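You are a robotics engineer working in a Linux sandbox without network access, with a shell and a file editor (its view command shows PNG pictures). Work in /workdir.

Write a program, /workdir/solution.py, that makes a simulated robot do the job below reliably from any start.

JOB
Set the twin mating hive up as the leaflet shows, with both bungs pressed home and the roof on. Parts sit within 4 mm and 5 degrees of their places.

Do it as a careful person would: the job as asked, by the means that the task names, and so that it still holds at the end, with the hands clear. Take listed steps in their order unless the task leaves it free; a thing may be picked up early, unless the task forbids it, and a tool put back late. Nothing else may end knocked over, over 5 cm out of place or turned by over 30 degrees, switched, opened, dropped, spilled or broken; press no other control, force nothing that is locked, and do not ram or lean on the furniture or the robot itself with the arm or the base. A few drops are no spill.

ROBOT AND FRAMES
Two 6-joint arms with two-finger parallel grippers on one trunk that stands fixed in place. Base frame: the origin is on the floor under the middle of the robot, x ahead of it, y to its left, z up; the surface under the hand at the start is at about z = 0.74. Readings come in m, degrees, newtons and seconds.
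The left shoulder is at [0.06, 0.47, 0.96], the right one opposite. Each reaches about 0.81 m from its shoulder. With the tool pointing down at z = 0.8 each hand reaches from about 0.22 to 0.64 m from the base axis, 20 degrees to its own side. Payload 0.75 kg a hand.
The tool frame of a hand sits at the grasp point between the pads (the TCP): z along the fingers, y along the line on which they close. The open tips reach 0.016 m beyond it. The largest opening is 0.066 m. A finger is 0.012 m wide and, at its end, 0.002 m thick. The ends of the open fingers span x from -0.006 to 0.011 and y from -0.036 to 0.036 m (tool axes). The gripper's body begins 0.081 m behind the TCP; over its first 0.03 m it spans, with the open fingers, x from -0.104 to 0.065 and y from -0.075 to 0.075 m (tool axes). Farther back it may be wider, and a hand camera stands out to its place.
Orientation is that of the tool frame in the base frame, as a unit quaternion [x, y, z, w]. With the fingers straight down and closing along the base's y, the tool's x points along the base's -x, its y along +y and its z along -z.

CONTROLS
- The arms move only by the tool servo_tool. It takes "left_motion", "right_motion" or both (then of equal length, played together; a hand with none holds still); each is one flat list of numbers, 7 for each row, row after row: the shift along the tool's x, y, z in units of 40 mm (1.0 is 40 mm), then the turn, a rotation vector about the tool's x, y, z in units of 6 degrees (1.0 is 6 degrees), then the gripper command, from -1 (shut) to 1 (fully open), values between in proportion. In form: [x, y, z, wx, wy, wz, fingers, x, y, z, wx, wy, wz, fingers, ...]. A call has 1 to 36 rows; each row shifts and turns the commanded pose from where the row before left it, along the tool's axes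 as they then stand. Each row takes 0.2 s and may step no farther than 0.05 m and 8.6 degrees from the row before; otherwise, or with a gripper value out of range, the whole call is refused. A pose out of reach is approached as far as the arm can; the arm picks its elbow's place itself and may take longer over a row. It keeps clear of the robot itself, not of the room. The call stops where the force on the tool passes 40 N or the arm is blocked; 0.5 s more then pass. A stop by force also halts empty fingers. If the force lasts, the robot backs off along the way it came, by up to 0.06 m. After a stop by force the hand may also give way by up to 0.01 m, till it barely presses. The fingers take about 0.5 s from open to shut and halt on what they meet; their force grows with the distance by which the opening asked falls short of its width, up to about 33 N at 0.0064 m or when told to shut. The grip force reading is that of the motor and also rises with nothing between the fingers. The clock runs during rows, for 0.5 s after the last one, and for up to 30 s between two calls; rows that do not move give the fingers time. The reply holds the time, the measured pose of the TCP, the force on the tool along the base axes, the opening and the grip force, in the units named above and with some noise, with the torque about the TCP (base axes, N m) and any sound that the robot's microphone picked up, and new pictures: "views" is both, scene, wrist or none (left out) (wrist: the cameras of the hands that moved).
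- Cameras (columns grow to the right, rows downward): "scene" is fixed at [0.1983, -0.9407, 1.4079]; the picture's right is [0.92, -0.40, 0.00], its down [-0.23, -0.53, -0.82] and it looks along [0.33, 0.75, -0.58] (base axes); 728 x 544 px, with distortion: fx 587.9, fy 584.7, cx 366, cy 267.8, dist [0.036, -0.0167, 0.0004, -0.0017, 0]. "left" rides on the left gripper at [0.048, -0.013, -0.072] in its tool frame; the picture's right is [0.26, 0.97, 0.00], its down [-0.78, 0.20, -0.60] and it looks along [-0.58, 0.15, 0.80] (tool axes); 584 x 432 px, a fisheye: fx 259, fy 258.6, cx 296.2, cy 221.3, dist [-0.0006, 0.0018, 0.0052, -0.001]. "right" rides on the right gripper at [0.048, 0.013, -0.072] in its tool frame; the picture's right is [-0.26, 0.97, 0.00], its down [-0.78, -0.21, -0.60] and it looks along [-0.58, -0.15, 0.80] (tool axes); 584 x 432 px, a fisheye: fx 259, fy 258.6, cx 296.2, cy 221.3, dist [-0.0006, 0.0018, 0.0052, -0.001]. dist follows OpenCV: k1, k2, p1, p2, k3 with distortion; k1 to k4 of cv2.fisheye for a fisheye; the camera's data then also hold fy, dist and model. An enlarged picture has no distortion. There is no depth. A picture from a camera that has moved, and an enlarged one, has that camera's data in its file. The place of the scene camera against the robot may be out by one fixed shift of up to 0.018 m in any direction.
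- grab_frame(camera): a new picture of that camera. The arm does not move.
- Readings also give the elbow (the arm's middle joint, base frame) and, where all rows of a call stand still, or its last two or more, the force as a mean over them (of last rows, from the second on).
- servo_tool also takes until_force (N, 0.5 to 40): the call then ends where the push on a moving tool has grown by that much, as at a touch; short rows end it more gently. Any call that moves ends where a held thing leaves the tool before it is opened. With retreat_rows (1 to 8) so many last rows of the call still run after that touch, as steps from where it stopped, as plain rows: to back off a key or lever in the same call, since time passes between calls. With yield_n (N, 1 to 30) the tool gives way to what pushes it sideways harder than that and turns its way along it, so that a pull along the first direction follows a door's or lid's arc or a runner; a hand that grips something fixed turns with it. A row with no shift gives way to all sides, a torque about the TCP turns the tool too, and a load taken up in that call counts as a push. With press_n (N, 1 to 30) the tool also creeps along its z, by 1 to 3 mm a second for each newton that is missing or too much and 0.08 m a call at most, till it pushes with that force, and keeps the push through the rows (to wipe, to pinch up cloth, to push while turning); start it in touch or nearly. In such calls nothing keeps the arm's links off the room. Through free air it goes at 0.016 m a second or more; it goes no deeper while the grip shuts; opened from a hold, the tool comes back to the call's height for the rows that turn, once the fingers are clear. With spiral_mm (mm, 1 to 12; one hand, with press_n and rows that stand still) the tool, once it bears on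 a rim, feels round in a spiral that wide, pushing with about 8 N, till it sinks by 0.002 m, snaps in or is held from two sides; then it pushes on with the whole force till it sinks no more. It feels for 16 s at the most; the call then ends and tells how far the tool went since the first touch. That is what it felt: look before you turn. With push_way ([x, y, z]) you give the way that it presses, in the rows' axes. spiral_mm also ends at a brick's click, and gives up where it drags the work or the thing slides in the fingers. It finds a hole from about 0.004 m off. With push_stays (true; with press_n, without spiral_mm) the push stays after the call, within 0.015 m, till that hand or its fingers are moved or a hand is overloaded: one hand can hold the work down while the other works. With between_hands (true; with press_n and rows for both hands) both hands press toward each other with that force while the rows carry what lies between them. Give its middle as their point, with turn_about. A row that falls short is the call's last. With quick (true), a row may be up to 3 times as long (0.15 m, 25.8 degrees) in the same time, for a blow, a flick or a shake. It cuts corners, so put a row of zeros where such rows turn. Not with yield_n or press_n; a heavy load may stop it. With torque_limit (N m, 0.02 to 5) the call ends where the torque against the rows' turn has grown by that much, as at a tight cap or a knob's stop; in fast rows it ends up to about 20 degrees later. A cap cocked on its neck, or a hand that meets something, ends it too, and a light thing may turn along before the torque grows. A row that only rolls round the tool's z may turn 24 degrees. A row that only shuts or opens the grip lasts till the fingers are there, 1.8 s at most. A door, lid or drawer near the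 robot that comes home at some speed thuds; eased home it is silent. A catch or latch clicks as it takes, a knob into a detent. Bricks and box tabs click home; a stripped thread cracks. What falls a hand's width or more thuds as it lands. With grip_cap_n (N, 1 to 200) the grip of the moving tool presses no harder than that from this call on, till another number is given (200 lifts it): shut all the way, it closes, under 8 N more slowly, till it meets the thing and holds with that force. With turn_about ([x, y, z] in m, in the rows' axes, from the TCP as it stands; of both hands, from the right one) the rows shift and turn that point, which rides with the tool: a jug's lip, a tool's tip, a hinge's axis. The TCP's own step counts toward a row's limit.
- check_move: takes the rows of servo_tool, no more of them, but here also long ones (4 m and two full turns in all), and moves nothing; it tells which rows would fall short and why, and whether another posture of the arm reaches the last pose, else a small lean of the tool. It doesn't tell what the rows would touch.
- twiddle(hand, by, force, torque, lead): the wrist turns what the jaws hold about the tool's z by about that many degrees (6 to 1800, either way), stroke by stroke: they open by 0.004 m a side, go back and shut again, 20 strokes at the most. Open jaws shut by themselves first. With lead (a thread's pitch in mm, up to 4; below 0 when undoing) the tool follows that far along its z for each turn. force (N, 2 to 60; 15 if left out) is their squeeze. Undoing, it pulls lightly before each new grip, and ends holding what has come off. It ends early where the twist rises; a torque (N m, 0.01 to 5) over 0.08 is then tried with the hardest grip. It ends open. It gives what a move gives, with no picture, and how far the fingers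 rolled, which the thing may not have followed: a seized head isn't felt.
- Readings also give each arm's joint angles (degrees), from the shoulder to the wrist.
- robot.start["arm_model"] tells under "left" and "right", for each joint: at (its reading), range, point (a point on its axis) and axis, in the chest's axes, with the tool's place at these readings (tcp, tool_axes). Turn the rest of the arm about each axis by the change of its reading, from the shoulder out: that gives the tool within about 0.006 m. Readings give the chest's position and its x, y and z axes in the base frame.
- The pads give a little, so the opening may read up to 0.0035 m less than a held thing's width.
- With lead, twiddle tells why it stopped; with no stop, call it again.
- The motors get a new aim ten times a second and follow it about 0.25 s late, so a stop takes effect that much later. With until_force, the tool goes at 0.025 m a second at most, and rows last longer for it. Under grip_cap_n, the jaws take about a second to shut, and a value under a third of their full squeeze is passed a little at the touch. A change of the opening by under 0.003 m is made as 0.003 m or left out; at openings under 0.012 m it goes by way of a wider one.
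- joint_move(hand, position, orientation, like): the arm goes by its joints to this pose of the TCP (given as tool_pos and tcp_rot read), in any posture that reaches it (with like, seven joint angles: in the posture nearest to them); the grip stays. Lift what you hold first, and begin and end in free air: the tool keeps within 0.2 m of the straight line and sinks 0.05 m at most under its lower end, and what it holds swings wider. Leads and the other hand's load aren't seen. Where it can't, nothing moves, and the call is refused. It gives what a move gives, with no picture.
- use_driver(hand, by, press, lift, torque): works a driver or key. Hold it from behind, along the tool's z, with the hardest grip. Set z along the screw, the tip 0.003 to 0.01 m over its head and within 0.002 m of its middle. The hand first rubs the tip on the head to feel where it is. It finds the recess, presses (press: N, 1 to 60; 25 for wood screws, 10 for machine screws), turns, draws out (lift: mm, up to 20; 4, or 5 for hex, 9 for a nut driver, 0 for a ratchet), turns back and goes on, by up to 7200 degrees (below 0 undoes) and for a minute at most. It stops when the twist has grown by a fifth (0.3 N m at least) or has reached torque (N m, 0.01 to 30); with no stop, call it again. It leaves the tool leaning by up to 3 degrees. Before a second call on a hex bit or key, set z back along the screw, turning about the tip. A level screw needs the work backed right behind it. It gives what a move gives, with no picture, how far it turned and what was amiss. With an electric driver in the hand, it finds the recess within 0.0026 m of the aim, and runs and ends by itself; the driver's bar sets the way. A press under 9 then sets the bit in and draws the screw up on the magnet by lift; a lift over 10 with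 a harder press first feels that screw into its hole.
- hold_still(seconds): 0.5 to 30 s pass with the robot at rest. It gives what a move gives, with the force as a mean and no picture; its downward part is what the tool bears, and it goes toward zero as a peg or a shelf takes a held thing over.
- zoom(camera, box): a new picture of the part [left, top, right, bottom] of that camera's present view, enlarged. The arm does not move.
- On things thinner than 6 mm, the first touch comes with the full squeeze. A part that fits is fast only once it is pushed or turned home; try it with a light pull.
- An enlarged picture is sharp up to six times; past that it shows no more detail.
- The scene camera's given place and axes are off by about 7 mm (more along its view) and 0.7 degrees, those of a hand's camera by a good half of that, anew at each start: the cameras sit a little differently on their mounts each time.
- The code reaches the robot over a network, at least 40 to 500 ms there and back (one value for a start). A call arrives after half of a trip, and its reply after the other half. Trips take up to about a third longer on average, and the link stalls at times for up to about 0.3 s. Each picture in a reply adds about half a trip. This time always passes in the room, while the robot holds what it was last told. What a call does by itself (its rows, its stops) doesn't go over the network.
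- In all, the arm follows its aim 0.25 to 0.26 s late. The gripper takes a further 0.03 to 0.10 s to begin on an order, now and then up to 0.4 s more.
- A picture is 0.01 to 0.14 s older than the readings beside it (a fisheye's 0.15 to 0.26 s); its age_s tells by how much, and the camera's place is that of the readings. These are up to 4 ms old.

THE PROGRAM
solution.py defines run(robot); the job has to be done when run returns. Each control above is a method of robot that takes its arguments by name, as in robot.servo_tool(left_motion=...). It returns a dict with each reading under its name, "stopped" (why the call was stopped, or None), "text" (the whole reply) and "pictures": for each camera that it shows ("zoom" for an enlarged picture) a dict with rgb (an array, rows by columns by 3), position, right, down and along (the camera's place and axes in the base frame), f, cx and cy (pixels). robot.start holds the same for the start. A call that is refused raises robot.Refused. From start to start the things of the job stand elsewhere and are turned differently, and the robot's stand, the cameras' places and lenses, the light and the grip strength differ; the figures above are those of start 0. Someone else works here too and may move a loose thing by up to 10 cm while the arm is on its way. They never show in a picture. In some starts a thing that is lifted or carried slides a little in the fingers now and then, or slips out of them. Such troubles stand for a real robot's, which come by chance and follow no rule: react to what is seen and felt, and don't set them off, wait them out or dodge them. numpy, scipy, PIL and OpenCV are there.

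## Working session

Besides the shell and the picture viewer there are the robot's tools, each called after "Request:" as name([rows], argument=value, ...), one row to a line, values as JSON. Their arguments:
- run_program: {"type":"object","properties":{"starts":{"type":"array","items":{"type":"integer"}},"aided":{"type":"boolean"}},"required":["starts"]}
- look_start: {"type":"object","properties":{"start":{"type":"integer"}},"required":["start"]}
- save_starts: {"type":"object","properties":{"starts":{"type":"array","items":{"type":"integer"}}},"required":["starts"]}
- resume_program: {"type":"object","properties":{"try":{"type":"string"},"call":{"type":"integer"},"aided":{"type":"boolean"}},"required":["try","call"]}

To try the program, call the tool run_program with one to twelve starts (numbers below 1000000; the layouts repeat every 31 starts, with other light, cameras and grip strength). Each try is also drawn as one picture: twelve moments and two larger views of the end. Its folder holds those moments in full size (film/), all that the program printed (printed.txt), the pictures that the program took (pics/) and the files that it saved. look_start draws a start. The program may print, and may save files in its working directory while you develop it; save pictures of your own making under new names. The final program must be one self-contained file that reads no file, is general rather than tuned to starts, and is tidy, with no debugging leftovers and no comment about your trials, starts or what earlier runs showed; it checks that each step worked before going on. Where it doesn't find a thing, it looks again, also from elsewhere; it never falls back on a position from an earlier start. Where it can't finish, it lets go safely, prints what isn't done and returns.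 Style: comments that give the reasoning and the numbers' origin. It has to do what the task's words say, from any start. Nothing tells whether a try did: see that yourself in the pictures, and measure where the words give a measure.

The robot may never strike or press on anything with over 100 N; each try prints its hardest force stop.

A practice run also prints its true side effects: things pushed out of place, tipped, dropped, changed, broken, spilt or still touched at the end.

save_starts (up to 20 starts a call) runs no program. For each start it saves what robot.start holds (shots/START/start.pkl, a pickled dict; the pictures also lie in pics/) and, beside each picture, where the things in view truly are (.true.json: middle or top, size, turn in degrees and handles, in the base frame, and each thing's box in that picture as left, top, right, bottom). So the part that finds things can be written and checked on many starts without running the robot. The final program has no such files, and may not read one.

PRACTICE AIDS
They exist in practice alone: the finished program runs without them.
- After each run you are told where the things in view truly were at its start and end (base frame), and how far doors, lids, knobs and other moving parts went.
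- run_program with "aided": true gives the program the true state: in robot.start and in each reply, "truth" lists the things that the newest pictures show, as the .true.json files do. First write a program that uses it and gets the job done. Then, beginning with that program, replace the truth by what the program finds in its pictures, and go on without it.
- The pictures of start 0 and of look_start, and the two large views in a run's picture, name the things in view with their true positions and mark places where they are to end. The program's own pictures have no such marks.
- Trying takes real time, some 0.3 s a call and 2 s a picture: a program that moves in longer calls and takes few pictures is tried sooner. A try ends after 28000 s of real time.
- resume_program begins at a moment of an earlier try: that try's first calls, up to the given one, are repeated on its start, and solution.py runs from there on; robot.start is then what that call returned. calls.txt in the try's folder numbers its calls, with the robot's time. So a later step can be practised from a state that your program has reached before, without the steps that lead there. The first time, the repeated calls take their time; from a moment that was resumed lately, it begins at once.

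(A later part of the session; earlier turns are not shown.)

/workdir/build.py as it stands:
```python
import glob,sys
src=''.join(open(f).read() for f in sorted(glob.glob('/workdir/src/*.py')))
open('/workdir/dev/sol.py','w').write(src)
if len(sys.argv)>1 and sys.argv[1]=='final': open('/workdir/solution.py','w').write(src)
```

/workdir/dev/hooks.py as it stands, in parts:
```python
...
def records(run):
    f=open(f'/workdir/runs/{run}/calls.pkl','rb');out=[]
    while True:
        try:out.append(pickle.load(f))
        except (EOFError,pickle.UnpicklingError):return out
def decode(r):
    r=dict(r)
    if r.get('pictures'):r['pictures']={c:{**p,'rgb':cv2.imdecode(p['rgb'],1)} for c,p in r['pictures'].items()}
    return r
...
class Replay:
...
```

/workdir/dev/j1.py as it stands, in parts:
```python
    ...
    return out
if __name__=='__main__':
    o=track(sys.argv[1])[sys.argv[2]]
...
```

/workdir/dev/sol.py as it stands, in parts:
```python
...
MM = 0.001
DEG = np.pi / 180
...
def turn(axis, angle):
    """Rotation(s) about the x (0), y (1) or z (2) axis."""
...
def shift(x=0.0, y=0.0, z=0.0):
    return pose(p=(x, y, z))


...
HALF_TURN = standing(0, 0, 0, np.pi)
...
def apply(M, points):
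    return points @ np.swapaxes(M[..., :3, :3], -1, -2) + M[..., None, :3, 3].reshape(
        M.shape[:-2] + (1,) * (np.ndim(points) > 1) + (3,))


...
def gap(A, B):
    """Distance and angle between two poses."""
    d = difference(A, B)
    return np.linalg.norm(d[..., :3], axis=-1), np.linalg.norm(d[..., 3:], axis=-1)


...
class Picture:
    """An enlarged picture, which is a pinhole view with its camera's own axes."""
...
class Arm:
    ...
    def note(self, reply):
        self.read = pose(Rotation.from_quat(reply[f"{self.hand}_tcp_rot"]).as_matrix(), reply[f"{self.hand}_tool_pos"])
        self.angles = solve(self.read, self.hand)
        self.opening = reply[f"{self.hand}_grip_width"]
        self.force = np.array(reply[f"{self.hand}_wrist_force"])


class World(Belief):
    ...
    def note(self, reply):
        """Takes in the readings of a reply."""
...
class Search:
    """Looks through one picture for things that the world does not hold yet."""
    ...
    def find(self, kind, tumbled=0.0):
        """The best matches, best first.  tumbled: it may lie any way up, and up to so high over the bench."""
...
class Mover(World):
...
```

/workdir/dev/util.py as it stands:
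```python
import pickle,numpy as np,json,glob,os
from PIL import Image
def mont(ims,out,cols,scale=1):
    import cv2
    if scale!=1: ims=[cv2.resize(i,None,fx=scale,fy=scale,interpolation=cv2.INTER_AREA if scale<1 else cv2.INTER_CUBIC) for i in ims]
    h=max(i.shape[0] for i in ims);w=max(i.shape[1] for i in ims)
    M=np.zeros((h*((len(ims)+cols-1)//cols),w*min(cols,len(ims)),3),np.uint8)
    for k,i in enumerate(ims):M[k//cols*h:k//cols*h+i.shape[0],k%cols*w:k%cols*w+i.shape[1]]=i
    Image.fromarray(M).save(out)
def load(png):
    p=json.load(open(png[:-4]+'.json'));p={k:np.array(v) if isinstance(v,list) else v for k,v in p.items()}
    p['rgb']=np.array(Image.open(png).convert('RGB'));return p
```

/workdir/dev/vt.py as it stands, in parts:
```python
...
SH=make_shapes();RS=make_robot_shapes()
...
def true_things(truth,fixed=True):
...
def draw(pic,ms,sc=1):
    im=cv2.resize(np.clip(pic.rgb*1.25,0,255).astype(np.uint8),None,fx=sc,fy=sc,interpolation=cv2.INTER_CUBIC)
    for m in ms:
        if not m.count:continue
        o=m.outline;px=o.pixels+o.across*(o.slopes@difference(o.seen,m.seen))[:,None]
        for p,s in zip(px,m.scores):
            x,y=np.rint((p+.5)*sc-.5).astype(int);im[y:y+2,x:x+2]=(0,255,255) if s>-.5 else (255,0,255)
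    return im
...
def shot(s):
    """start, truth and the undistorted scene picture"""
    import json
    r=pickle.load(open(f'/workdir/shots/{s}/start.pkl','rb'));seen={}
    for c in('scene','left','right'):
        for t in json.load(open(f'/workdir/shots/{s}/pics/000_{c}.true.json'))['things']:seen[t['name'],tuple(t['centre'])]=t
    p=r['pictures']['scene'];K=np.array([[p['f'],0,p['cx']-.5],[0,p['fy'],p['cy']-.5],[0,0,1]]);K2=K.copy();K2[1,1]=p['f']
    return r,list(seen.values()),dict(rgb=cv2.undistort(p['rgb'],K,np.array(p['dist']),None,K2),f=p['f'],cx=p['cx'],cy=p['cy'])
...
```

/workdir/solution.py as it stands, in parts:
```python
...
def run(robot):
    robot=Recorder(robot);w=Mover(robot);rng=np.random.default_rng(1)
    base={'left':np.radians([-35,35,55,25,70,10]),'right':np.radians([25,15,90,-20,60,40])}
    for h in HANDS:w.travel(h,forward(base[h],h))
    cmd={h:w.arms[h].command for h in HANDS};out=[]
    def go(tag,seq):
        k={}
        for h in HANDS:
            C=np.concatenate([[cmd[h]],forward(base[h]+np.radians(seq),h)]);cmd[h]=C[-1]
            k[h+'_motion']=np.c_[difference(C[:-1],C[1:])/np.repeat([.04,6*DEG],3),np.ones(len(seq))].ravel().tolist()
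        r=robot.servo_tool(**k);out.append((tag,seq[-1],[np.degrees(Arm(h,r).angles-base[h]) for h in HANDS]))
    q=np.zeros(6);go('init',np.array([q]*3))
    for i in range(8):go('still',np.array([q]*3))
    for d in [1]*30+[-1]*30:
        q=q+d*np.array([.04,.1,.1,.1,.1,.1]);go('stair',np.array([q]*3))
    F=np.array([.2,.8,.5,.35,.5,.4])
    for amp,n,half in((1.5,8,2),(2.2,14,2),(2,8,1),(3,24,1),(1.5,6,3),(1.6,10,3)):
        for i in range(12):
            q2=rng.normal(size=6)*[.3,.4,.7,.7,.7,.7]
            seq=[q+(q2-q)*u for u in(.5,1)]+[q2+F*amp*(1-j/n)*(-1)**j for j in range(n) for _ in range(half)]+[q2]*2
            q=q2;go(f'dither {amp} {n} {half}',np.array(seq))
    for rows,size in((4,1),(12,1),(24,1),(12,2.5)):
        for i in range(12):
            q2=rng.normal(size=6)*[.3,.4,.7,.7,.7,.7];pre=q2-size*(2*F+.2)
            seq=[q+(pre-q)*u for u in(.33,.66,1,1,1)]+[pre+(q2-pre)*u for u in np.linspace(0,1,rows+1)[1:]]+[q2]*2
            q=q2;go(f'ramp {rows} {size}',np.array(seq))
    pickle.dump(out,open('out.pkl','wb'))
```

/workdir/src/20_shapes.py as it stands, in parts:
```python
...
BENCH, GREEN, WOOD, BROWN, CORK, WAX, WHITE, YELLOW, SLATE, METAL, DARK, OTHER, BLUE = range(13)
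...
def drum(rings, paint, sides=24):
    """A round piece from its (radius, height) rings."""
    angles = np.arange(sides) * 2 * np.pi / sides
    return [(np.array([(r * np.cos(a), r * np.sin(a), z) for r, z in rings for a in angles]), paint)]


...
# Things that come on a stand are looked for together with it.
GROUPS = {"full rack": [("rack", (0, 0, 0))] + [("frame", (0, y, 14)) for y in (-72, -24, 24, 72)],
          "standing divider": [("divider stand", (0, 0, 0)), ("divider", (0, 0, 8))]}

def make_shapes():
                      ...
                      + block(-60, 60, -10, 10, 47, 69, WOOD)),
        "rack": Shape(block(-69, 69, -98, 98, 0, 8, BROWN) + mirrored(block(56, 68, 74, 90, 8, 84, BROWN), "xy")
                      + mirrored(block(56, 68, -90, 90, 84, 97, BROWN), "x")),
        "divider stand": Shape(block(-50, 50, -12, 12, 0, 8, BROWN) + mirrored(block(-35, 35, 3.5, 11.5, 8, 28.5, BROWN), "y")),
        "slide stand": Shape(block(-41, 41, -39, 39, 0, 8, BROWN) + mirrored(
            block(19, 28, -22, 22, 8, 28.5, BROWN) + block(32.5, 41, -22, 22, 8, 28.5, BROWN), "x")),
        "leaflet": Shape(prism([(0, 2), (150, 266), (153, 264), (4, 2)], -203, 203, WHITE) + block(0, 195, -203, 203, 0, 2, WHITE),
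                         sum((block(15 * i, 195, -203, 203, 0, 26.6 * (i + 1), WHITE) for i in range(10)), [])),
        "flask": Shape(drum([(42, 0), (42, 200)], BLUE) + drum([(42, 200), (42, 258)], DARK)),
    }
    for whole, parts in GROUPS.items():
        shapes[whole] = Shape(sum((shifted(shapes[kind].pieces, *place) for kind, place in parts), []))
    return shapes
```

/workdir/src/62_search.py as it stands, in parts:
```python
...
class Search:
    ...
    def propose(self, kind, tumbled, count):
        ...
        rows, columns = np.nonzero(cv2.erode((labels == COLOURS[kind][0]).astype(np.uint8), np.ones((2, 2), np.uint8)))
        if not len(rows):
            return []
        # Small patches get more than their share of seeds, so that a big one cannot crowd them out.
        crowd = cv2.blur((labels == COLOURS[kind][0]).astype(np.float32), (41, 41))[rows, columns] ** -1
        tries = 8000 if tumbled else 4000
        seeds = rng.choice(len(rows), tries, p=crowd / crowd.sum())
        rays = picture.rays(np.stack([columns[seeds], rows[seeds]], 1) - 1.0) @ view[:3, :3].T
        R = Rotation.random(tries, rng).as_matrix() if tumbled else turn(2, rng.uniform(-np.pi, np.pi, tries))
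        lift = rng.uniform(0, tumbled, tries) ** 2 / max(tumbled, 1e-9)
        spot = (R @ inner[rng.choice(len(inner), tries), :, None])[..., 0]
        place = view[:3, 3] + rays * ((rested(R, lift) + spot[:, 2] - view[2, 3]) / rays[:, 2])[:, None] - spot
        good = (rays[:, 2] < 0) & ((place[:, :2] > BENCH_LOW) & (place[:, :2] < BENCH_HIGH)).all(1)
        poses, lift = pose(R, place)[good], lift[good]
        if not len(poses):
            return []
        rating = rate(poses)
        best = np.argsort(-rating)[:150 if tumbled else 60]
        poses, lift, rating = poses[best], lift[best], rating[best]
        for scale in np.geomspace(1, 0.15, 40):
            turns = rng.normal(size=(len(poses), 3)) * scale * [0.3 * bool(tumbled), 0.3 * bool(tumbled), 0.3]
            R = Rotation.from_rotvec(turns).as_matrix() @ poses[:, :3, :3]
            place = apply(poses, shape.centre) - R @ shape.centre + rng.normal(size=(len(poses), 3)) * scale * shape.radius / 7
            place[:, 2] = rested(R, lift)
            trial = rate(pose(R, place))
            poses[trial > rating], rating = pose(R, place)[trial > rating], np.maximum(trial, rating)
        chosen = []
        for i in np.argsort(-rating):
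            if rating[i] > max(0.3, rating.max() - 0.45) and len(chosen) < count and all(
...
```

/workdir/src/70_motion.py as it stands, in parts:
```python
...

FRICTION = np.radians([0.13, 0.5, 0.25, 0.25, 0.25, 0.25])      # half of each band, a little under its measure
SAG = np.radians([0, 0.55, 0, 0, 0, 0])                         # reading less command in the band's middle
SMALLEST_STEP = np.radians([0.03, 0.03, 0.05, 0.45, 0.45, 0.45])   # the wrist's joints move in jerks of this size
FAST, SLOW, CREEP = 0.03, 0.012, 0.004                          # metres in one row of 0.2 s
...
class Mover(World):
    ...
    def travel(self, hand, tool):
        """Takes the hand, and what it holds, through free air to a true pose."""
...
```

Request:
run_program(starts=[1])

```text
start 1: the program crashed; ended at 162 s after 84 calls; force stops 0; side effects: none; picture: runs/011_start1/film.png
truly, at the start (base frame, m): twin mating hive middle [0.493, -0.088, 0.797], turned -90.0 degrees; divider middle [0.355, 0.252, 0.8], turned 0.0 degrees; mini frame middle [0.53, 0.257, 0.799], turned 0.0 degrees; mini frame middle [0.53, 0.209, 0.799], turned 0.0 degrees; mini frame middle [0.53, 0.161, 0.799], turned 0.0 degrees; mini frame middle [0.53, 0.113, 0.799], turned 0.0 degrees; mini feeder middle [0.456, 0.392, 0.78], turned -158.0 degrees; queen guard slide middle [0.519, -0.266, 0.744], turned -12.0 degrees; inner cover middle [0.308, -0.001, 0.752], turned 174.0 degrees; mini feeder middle [0.342, 0.178, 0.78], turned -32.0 degrees; queen guard slide middle [0.571, -0.315, 0.744], turned 144.0 degrees; inner cover middle [0.332, -0.182, 0.752], turned 0.0 degrees; mating hive roof middle [0.417, -0.534, 0.775], turned -82.0 degrees; cork bung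 middle [0.415, -0.334, 0.749], turned -167.0 degrees
truly, at the end (base frame, m): twin mating hive middle [0.493, -0.088, 0.797], turned -90.0 degrees; divider middle [0.355, 0.252, 0.8], turned 0.0 degrees; mini frame middle [0.53, 0.257, 0.799], turned 0.0 degrees; mini frame middle [0.53, 0.209, 0.799], turned 0.0 degrees; mini frame middle [0.53, 0.161, 0.799], turned 0.0 degrees; mini frame middle [0.53, 0.113, 0.799], turned 0.0 degrees; mini feeder middle [0.456, 0.392, 0.78], turned -158.0 degrees; queen guard slide middle [0.519, -0.266, 0.744], turned -12.0 degrees; inner cover middle [0.308, -0.001, 0.752], turned 174.0 degrees; mini feeder middle [0.342, 0.178, 0.78], turned -32.0 degrees; queen guard slide middle [0.571, -0.315, 0.744], turned 144.0 degrees; inner cover middle [0.332, -0.182, 0.752], turned 0.0 degrees; mating hive roof middle [0.417, -0.534, 0.775], turned -82.0 degrees; cork bung middle [0.415, -0.334, 0.749], turned -167.0 degrees; leaflet middle [0.793, -0.097, 0.873], turned -91.0 degrees; flask cup middle [0.88, -0.58, 0.972], turned -90.0 degrees
Traceback (most recent call last):
  File "solution.py", line 26, in run
    q=q2;go(f'dither {amp} {n} {half}',np.array(seq))
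         ~~^^^^^^^^^^^^^^^^^^^^^^^^^^^^^^^^^^^^^^^^^^
  File "solution.py", line 16, in go
    r=robot.servo_tool(**k);out.append((tag,seq[-1],[np.degrees(Arm(h,r).angles-base[h]) for h in HANDS]))
  File "/workdir/dev/hooks.py", line 13, in call
    r=getattr(s._r,m)(**k);s.n+=1;s._dump((m,k,r));s.last=r
Refused: row 5 steps farther than a row can; nothing moved
```

```bash
cd /workdir; cat > dev/j2.py <<'E'
import pickle,numpy as np,sys,glob
o=pickle.load(open(sorted(glob.glob('/workdir/runs/*/out.pkl'))[-1],'rb'));f=lambda v:' '.join('%5.2f'%x for x in v)
tags=list(dict.fromkeys(t for t,_,_ in o))
for t in tags:
    X=[(q,a) for tt,q,a in o if tt==t]
    if t in('still','stair'):
        for q,a in X[::1 if t=='still' else 2]:print(t,'%4.1f'%q[1],f(a[0]-q),'|',f(a[1]-q))
    else:
        E=np.array([np.array(a)-q for q,a in X]);print('%-16s'%t,'sd',f(E.std(0)[0]),'|',f(E.std(0)[1]),' mean',f(E.mean(0)[0]))
E
python dev/j2.py
```

```text
Traceback (most recent call last):
  File "/workdir/dev/j2.py", line 2, in <module>
    o=pickle.load(open(sorted(glob.glob('/workdir/runs/*/out.pkl'))[-1],'rb'));f=lambda v:' '.join('%5.2f'%x for x in v)
                       ~~~~~~~~~~~~~~~~~~~~~~~~~~~~~~~~~~~~~~~~~~~~^^^^
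IndexError: list index out of range
```

```bash
cd /workdir; sed -i 's/F=np.array(\[.2,.8,.5,.35,.5,.4\])/F=np.array([.2,.8,.5,.35,.5,.4]);S=np.array([1,1,-1,1,1,1])/; s/q2+F\*amp/q2+S*F*amp/; s/(3,24,1)/(2.2,24,1)/' solution.py; grep -n "S\*F" solution.py
```

```text
25:            seq=[q+(q2-q)*u for u in(.5,1)]+[q2+S*F*amp*(1-j/n)*(-1)**j for j in range(n) for _ in range(half)]+[q2]*2
```

Request:
run_program(starts=[1], aided=true)

```text
start 1: the program ran to its end; ended at 745 s after 191 calls; force stops 0; side effects: none; picture: runs/012_start1/film.png
truly, at the start (base frame, m): twin mating hive middle [0.493, -0.088, 0.797], turned -90.0 degrees; divider middle [0.355, 0.252, 0.8], turned 0.0 degrees; mini frame middle [0.53, 0.257, 0.799], turned 0.0 degrees; mini frame middle [0.53, 0.209, 0.799], turned 0.0 degrees; mini frame middle [0.53, 0.161, 0.799], turned 0.0 degrees; mini frame middle [0.53, 0.113, 0.799], turned 0.0 degrees; mini feeder middle [0.456, 0.392, 0.78], turned -158.0 degrees; queen guard slide middle [0.519, -0.266, 0.744], turned -12.0 degrees; inner cover middle [0.308, -0.001, 0.752], turned 174.0 degrees; mini feeder middle [0.342, 0.178, 0.78], turned -32.0 degrees; queen guard slide middle [0.571, -0.315, 0.744], turned 144.0 degrees; inner cover middle [0.332, -0.182, 0.752], turned 0.0 degrees; mating hive roof middle [0.417, -0.534, 0.775], turned -82.0 degrees; cork bung middle [0.415, -0.334, 0.749], turned -167.0 degrees
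truly, at the end (base frame, m): twin mating hive middle [0.493, -0.088, 0.797], turned -90.0 degrees; divider middle [0.355, 0.252, 0.8], turned 0.0 degrees; mini frame middle [0.53, 0.257, 0.799], turned 0.0 degrees; mini frame middle [0.53, 0.209, 0.799], turned 0.0 degrees; mini frame middle [0.53, 0.161, 0.799], turned 0.0 degrees; mini frame middle [0.53, 0.113, 0.799], turned 0.0 degrees; mini feeder middle [0.456, 0.392, 0.78], turned -158.0 degrees; queen guard slide middle [0.519, -0.266, 0.744], turned -12.0 degrees; inner cover middle [0.308, -0.001, 0.752], turned 174.0 degrees; mini feeder middle [0.342, 0.178, 0.78], turned -32.0 degrees; queen guard slide middle [0.571, -0.315, 0.744], turned 144.0 degrees; inner cover middle [0.332, -0.182, 0.752], turned 0.0 degrees; mating hive roof middle [0.417, -0.534, 0.775], turned -82.0 degrees; cork bung middle [0.415, -0.334, 0.749], turned -167.0 degrees; leaflet middle [0.793, -0.097, 0.873], turned -91.0 degrees; flask cup middle [0.88, -0.58, 0.972], turned -90.0 degrees
```

```bash
cd /workdir; python dev/j2.py
```

```text
init             sd  0.00  0.00  0.00  0.00  0.00  0.00 |  0.00  0.00  0.00  0.00  0.00  0.00  mean  0.21 -0.30  0.15 -0.59 -0.12  0.35
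still  0.0  0.20 -0.28  0.14 -0.59 -0.12  0.34 | -0.19  0.43  0.05  0.83 -0.10 -0.39
still  0.0  0.19 -0.26  0.22 -0.52 -0.08  0.41 | -0.19  0.41  0.06  0.83 -0.09 -0.39
still  0.0  0.19 -0.26  0.24 -0.51 -0.10  0.40 | -0.18  0.41  0.05  0.82 -0.08 -0.38
still  0.0  0.18 -0.25  0.25 -0.51 -0.12  0.38 | -0.18  0.41  0.04  0.83 -0.07 -0.38
still  0.0  0.18 -0.25  0.27 -0.50 -0.14  0.37 | -0.18  0.40  0.02  0.83 -0.05 -0.39
still  0.0  0.17 -0.21  0.22 -0.50 -0.13  0.38 | -0.18  0.40  0.02  0.83 -0.05 -0.39
still  0.0  0.20 -0.16  0.14 -0.52 -0.10  0.42 | -0.18  0.40  0.01  0.83 -0.04 -0.40
still  0.0  0.19 -0.15  0.13 -0.51 -0.11  0.41 | -0.18  0.40  0.01  0.83 -0.04 -0.40
stair  0.1  0.12 -0.16  0.07 -0.58 -0.31  0.22 | -0.21  0.28 -0.06  0.73 -0.14 -0.49
stair  0.3  0.01 -0.21 -0.07 -0.65  0.16  0.13 | -0.26  0.12 -0.06  0.97 -0.26 -0.47
stair  0.5 -0.05 -0.33 -0.21 -0.64 -0.02 -0.12 | -0.29 -0.17 -0.00  0.96 -0.46 -0.44
stair  0.7 -0.07 -0.14 -0.32 -0.88  0.14  0.21 | -0.29 -0.28  0.08  1.13 -0.38 -0.47
stair  0.9 -0.12  0.06 -0.41 -0.57  0.36  0.04 | -0.24 -0.42 -0.01  1.00 -0.34 -0.48
stair  1.1 -0.04 -0.22  0.00 -0.73 -0.05 -0.06 | -0.30 -0.36 -0.16  0.82 -0.18 -0.68
stair  1.3 -0.08 -0.01 -0.12 -0.79  0.22  0.50 | -0.32 -0.41 -0.02  0.91 -0.34 -0.76
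stair  1.5 -0.04  0.03 -0.48 -0.89  0.42  0.31 | -0.38 -0.55  0.14  0.85 -0.48 -0.84
stair  1.7 -0.03  0.17 -0.61 -0.91  0.35  0.48 | -0.17 -0.44  0.04  0.66 -0.33 -0.29
stair  1.9 -0.02  0.04 -0.55 -0.96  0.34  0.16 | -0.25 -0.28 -0.24  0.87 -0.07 -0.57
stair  2.1  0.07 -0.30  0.24 -1.01 -0.33  0.33 | -0.27 -0.43 -0.08  0.62 -0.24 -0.64
stair  2.3  0.01 -0.11 -0.21 -0.93  0.07  0.30 | -0.21 -0.32 -0.10  0.64 -0.03 -0.34
stair  2.5  0.01 -0.13 -0.39 -0.86  0.13  0.20 | -0.26 -0.45 -0.09  0.80 -0.17 -0.50
stair  2.7 -0.09  0.00 -0.35 -0.65  0.24  0.21 | -0.19 -0.35 -0.04  0.77 -0.16 -0.49
stair  2.9 -0.11 -0.16 -0.22 -0.68  0.04  0.06 | -0.29 -0.30 -0.17  0.71 -0.09 -0.75
stair  2.9 -0.00 -0.18 -0.03 -0.57 -0.05  0.13 | -0.25 -0.32  0.16  0.92 -0.25 -0.62
stair  2.7  0.10  0.16 -0.39 -0.71  0.60  0.58 | -0.06  0.01  0.06  0.72  0.42 -0.23
stair  2.5  0.14  0.35 -0.22 -0.65  0.47  0.70 | -0.07  0.25  0.19  1.00  0.25 -0.46
stair  2.3  0.21  0.57 -0.31 -0.61  0.64  0.55 |  0.02  0.41  0.18  1.10  0.36 -0.23
stair  2.1  0.32  0.81 -0.49 -0.76  0.72  0.37 | -0.01  0.61  0.23  0.87  0.10 -0.14
stair  1.9  0.21  0.89 -0.14 -0.33  0.35  0.08 | -0.08  0.70  0.44  0.71  0.01 -0.26
stair  1.7  0.29  1.14 -0.14 -0.69  0.32  0.49 | -0.04  0.83  0.29  0.86  0.24 -0.25
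stair  1.5  0.30  1.22 -0.18 -0.68  0.33  0.32 | -0.01  1.07  0.29  0.99  0.05 -0.26
stair  1.3  0.24  1.37 -0.32 -0.60  0.15  0.19 | -0.00  1.08  0.31  0.73 -0.09 -0.18
stair  1.1  0.25  1.52 -0.21 -0.46  0.43  0.11 | -0.03  1.03  0.35  0.98  0.03 -0.26
stair  0.9  0.27  1.56 -0.46 -0.56  0.23  0.36 | -0.04  1.06  0.39  1.08 -0.06 -0.10
stair  0.7  0.22  1.52 -0.16 -0.55  0.24  0.23 | -0.09  0.93  0.53  0.95 -0.31 -0.34
stair  0.5  0.34  1.60 -0.24 -0.66  0.43  0.46 | -0.10  1.08  0.29  0.99  0.18 -0.39
stair  0.3  0.32  1.51 -0.07 -0.60  0.27  0.36 | -0.03  1.18  0.49  1.01  0.04 -0.09
stair  0.1  0.24  1.56 -0.08 -0.46  0.41  0.26 | -0.12  1.28  0.37  1.22  0.21 -0.35
dither 1.5 8 2   sd  0.04  0.12  0.19  0.11  0.19  0.18 |  0.05  0.10  0.13  0.11  0.15  0.14  mean  0.15  0.53  0.20 -0.61  0.00  0.20
dither 2.2 14 2  sd  0.04  0.11  0.19  0.11  0.19  0.14 |  0.08  0.05  0.10  0.15  0.11  0.14  mean  0.16  0.58  0.03 -0.57  0.08  0.14
dither 2 8 1     sd  0.05  0.20  0.17  0.10  0.20  0.17 |  0.05  0.07  0.08  0.13  0.11  0.17  mean  0.11  0.82 -0.06 -0.50  0.12  0.09
dither 2.2 24 1  sd  0.04  0.15  0.25  0.11  0.24  0.19 |  0.05  0.08  0.10  0.10  0.11  0.09  mean  0.04  0.95 -0.65 -0.58  0.47  0.25
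dither 1.5 6 3   sd  0.05  0.11  0.25  0.08  0.34  0.15 |  0.06  0.11  0.11  0.15  0.17  0.21  mean -0.06  0.96 -0.84 -0.57  0.63  0.22
dither 1.6 10 3  sd  0.04  0.09  0.17  0.10  0.20  0.15 |  0.06  0.09  0.12  0.12  0.17  0.14  mean -0.02  1.02 -1.08 -0.68  0.75  0.44
ramp 4 1         sd  0.05  0.08  0.27  0.17  0.15  0.18 |  0.06  0.09  0.18  0.08  0.21  0.14  mean -0.15  0.25 -1.57 -0.77  0.90  0.37
ramp 12 1        sd  0.07  0.15  0.20  0.12  0.23  0.14 |  0.08  0.14  0.19  0.15  0.25  0.15  mean -0.08  0.45 -1.45 -0.85  0.50  0.43
ramp 24 1        sd  0.11  0.28  0.43  0.12  0.36  0.19 |  0.11  0.19  0.41  0.12  0.51  0.35  mean  0.19  1.12 -1.92 -0.74  1.04  0.37
ramp 12 2.5      sd  0.06  0.16  0.19  0.13  0.19  0.16 |  0.06  0.15  0.12  0.14  0.13  0.21  mean  0.30  1.22 -2.62 -0.80  1.48  0.32
```

```bash
cd /workdir
python - <<'E'
p='src/70_motion.py';s=open(p).read()
s=s.replace("FRICTION = np.radians([0.13, 0.5, 0.25, 0.25, 0.25, 0.25])      #","FRICTION = np.radians([0.12, 0.66, 0.18, 0.1, 0.12, 0.1])       #")
s=s.replace("[0.03, 0.03, 0.05, 0.45, 0.45, 0.45])   # the wrist's joints move in jerks of this size","[0.03, 0.06, 0.08, 0.3, 0.3, 0.3])     # the wrist's joints move in jerks of this size")
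open(p,'w').write(s)
E
python build.py; cd dev; cat > t9.py <<'E'
from vt import *
from hooks import *
R=[decode(r) for m,k,r in records(sys.argv[1]) if m=='zoom']
mont([r['pictures']['zoom']['rgb'] for r in R],'../v/a.png',5,.52);print([round(r['pictures']['zoom']['f']) for r in R]);print([k for k in R[0]])
E
python t9.py 010_start9
```

```text
[530, 1936, 2077, 1445, 1572, 1001, 1116, 302, 302, 302, 302, 302, 302, 302, 302]
['stopped', 'text', '1.00 times; it has an f, cx and cy of its own', 'truth', 'pictures']
```

View /workdir/v/a.png

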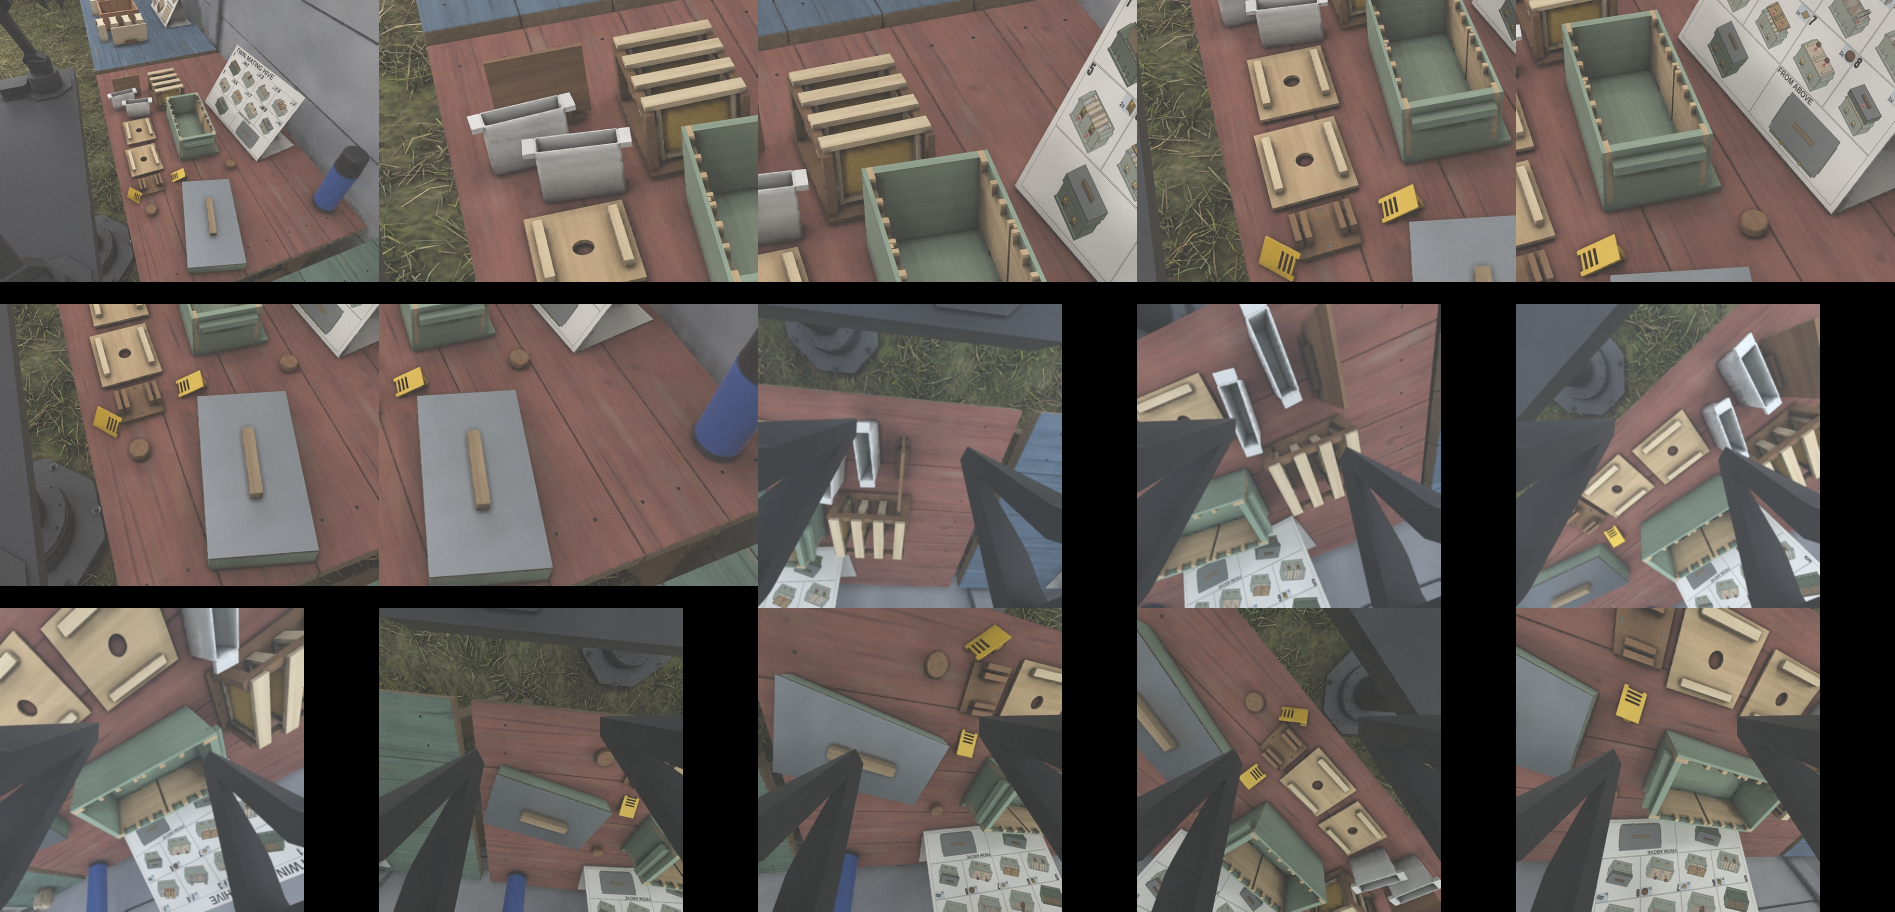

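```bash
cd /workdir/dev; cat > t10.py <<'E'
"""raw search on recorded scene pictures: per kind best match vs truth"""
from vt import *
from hooks import *
def err(kind,M,T):
    best=(999,0)
    for k,X in T:
        if k=='divider' and kind=='standing divider':X=X@shift(z=-.008)
        elif k=='rack' and kind=='full rack':pass
        elif k!=kind:continue
        c=SH[kind].centre;d=np.linalg.norm(apply(M,c)-apply(X,c))/MM
        a=gap(M,X)[1] if kind in('hive','slide') else 0 if kind=='bung' else min(gap(M,X)[1],gap(M@HALF_TURN,X)[1])
        best=min(best,(d,a/DEG))
    return best
if __name__=='__main__':
  kinds=sys.argv[1].split(',');ims=[]
  for run in sys.argv[3:]:
    rb=Replay('010_start'+run);w=Mover(rb);T=true_things(rb.start['truth']);n=0
    for m,k,r in rb.recs[1:]:
        if m=='servo_tool':w.note(r)
        if m=='zoom' and k['camera']=='scene':
            n+=1
            if str(n-1) not in sys.argv[2]:continue
            pic=Picture(decode(r)['pictures']['zoom'],'scene');S=Search(w,pic);s='';ms=[]
            for kind in kinds:
                F=S.find(kind,.03 if kind=='slide' else 0)[:2];ms+=F[:1]
                s+=f' {kind[:9]}:'+''.join(' [%.2f %.2f n%d e%.0f/%.0f]'%(f.support,f.merit,f.count,*err(kind,f.found,T)) for f in F)
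            print(run,n-1,s);ims.append(draw(pic,ms))
  mont(ims,'../v/a.png',3,.75)
E
OMP_NUM_THREADS=1 python t10.py "hive,roof,leaflet,flask,full rack" 0 0 3 9 12 15 18
```

```text
0 0  hive: [0.51 -0.28 n450 e14/0] [0.49 -0.32 n450 e16/0] roof: [0.98 2.00 n450 e12/1] [0.98 1.95 n450 e12/1] leaflet: [0.31 -1.34 n183 e999/0] [0.20 -1.64 n186 e999/0] flask: [0.60 0.06 n139 e999/0] [0.51 -0.09 n160 e999/0] full rack: [0.60 0.21 n450 e21/1] [0.54 -0.08 n450 e60/2]
3 0  hive: [0.69 0.74 n450 e14/1] [0.68 0.68 n450 e13/1] roof: [0.76 1.24 n226 e10/0] [0.75 1.21 n222 e9/0] leaflet: [0.45 -0.22 n415 e999/0] [0.44 -0.25 n415 e999/0] flask: [0.46 -0.41 n153 e999/0] [0.53 -0.42 n133 e999/0] full rack: [0.71 0.56 n450 e16/1] [0.70 0.53 n450 e15/1]
9 0  hive: [0.72 0.87 n450 e15/0] [0.71 0.86 n450 e14/0] roof: [0.98 2.40 n367 e10/1] [0.97 2.40 n367 e10/0] leaflet: [0.19 -1.59 n417 e999/0] [0.20 -1.62 n409 e999/0] flask: [0.28 -1.17 n186 e999/0] [0.22 -1.40 n284 e999/0] full rack: [0.59 0.32 n450 e23/0] [0.23 -1.52 n450 e371/1]
12 0  hive: [0.71 0.80 n450 e8/1] [0.68 0.65 n450 e8/1] roof: [0.86 1.71 n259 e14/1] [0.85 1.68 n259 e13/1] leaflet: [0.38 -0.69 n450 e999/0] [0.31 -0.97 n450 e999/0] flask: [0.33 -1.02 n188 e999/0] [0.34 -1.09 n193 e999/0] full rack: [0.78 0.94 n450 e8/1] [0.78 0.93 n450 e8/1]
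15 0  hive: [0.66 0.54 n450 e27/1] [0.67 0.48 n450 e29/1] roof: [0.98 2.40 n350 e27/1] [0.97 2.39 n405 e27/1] leaflet: [0.74 0.67 n450 e999/0] [0.75 -0.16 n269 e999/0] flask: [0.36 -0.95 n140 e999/0] [0.35 -1.02 n207 e999/0] full rack: [0.56 -0.07 n450 e27/1] [0.18 -1.72 n450 e53/68]
18 0  hive: [0.50 -0.32 n450 e20/0] [0.51 -0.37 n450 e32/1] roof: [0.99 2.39 n310 e12/0] [0.98 2.35 n314 e12/0] leaflet: [0.55 0.30 n327 e999/0] [0.53 0.26 n327 e999/0] flask: [0.35 -0.97 n167 e999/0] [0.34 -1.10 n163 e999/0] full rack: [0.55 -0.19 n450 e24/1] [0.27 -1.40 n450 e54/90]
```

View /workdir/v/a.png

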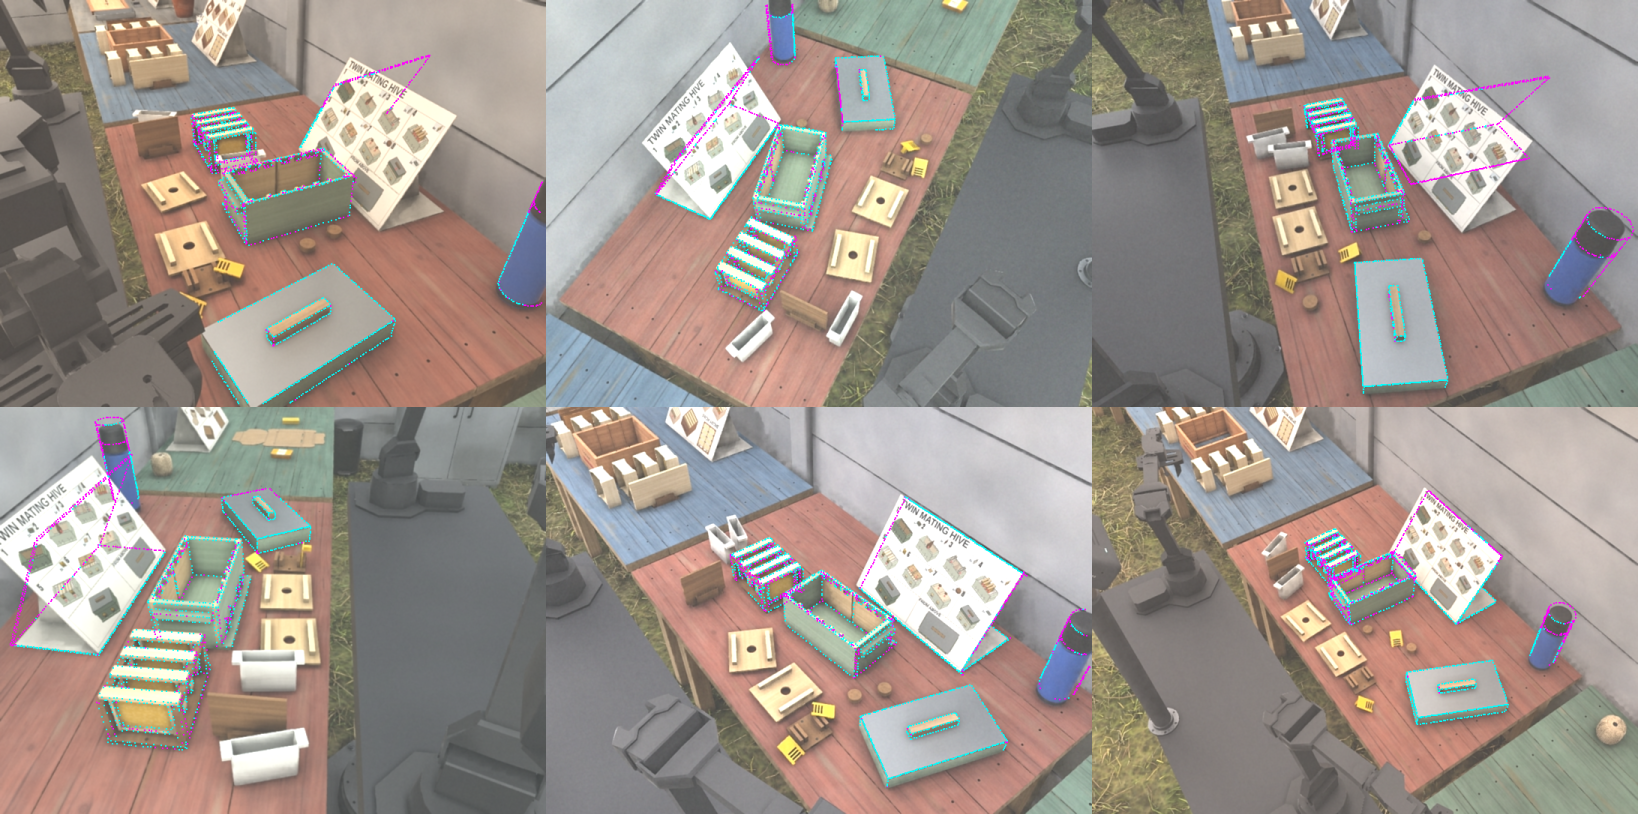

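```bash
cd /workdir/dev; cat > t9.py <<'E'
from vt import *
from hooks import *
ims=[]
for run,i in (('010_start18',0),('010_start15',0)):
    R=[decode(r) for m,k,r in records(run) if m=='zoom'];p=R[i]['pictures']['zoom'];ims.append(p['rgb']);print(p['position'],p['along'],p['f'])
mont(ims,'../v/a.png',2,1)
for s in range(20):print(s,shot(s)[0]['pictures']['scene']['position'],end='; ')
E
python t9.py
```

```text
[-0.14 -0.96  2.32] [ 0.35  0.52 -0.78] 730.3
[-0.02 -0.85  1.88] [ 0.42  0.56 -0.72] 730.3
0 [ 0.2  -0.94  1.41]; 1 [-0.17 -0.87  1.93]; 2 [-0.11 -1.15  1.66]; 3 [0.13 0.83 2.09]; 4 [ 0.04 -0.62  1.99]; 5 [ 0.35 -0.83  1.46]; 6 [-0.41 -0.97  2.21]; 7 [ 0.1  -0.76  1.67]; 8 [ 0.18 -0.81  1.43]; 9 [ 0.32 -0.74  1.59]; 10 [ 0.18 -0.83  1.52]; 11 [-0.47  1.05  2.02]; 12 [0.25 0.76 1.41]; 13 [-0.22 -0.81  1.9 ]; 14 [-0.18 -0.74  1.79]; 15 [-0.02 -0.85  1.88]; 16 [-0.28 -1.25  1.85]; 17 [-0.26 -0.95  2.26]; 18 [-0.14 -0.96  2.32]; 19 [0.03 0.6  1.84]; 
```

View /workdir/v/a.png

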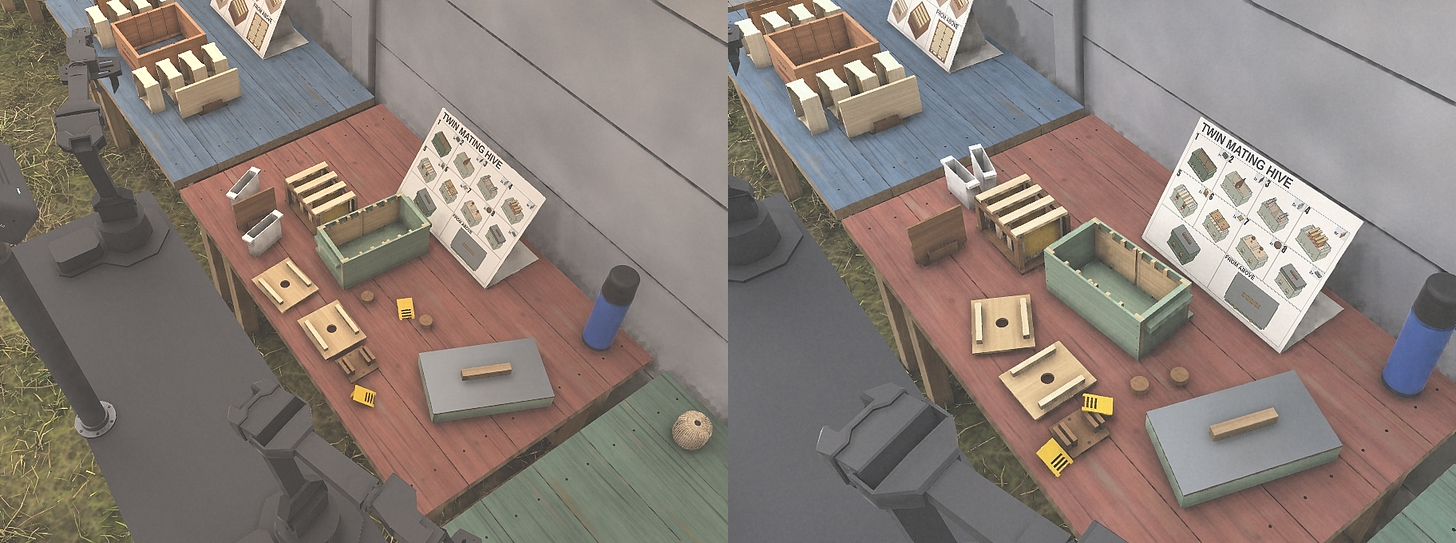

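```bash
cd /workdir; python - <<'E'
p='src/62_search.py';s=open(p).read()
s=s.replace('''        R = Rotation.random(tries, rng).as_matrix() if tumbled else turn(2, rng.uniform(-np.pi, np.pi, tries))
''','''        yaws = rng.uniform(-np.pi, np.pi, tries) / (8 if kind == "leaflet" else 1)      # the leaflet faces its reader
        R = Rotation.random(tries, rng).as_matrix() if tumbled else turn(2, yaws)
''')
s=s.replace("[0.3 * bool(tumbled), 0.3 * bool(tumbled), 0.3]","[0.3 * bool(tumbled), 0.3 * bool(tumbled), 0.3 - shape.radius * 0.8]")
open(p,'w').write(s)
p='src/20_shapes.py';s=open(p).read()
s=s.replace('drum([(42, 0), (42, 200)], BLUE) + drum([(42, 200), (42, 258)], DARK)','drum([(38, 0), (38, 190), (32, 204)], BLUE) + drum([(33, 204), (33, 258)], DARK)')
open(p,'w').write(s)
E
python build.py; cd dev; OMP_NUM_THREADS=1 python t10.py "leaflet,flask" 0 0 3 9 12 15 18
```

```text
0 0  leaflet: [0.37 -0.67 n399 e999/0] [0.13 -1.88 n282 e999/0] flask: [0.72 0.64 n135 e999/0] [0.56 -0.17 n115 e999/0]
3 0  leaflet: [0.53 0.17 n426 e999/0] [0.52 0.15 n426 e999/0] flask: [0.65 0.23 n162 e999/0] [0.66 0.22 n159 e999/0]
9 0  leaflet: [0.44 -0.28 n301 e999/0] [0.45 -0.28 n420 e999/0] flask: [0.31 -0.89 n236 e999/0] [0.33 -0.90 n255 e999/0]
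12 0  leaflet: [0.64 0.36 n429 e999/0] [0.50 0.00 n375 e999/0] flask: [0.35 -0.95 n201 e999/0] [0.33 -1.02 n207 e999/0]
15 0  leaflet: [0.86 1.15 n450 e999/0] [0.85 1.13 n450 e999/0] flask: [0.59 0.01 n181 e999/0] [0.61 -0.01 n178 e999/0]
18 0  leaflet: [0.56 0.30 n327 e999/0] [0.55 0.27 n326 e999/0] flask: [0.45 -0.48 n186 e999/0] [0.42 -0.58 n186 e999/0]
```

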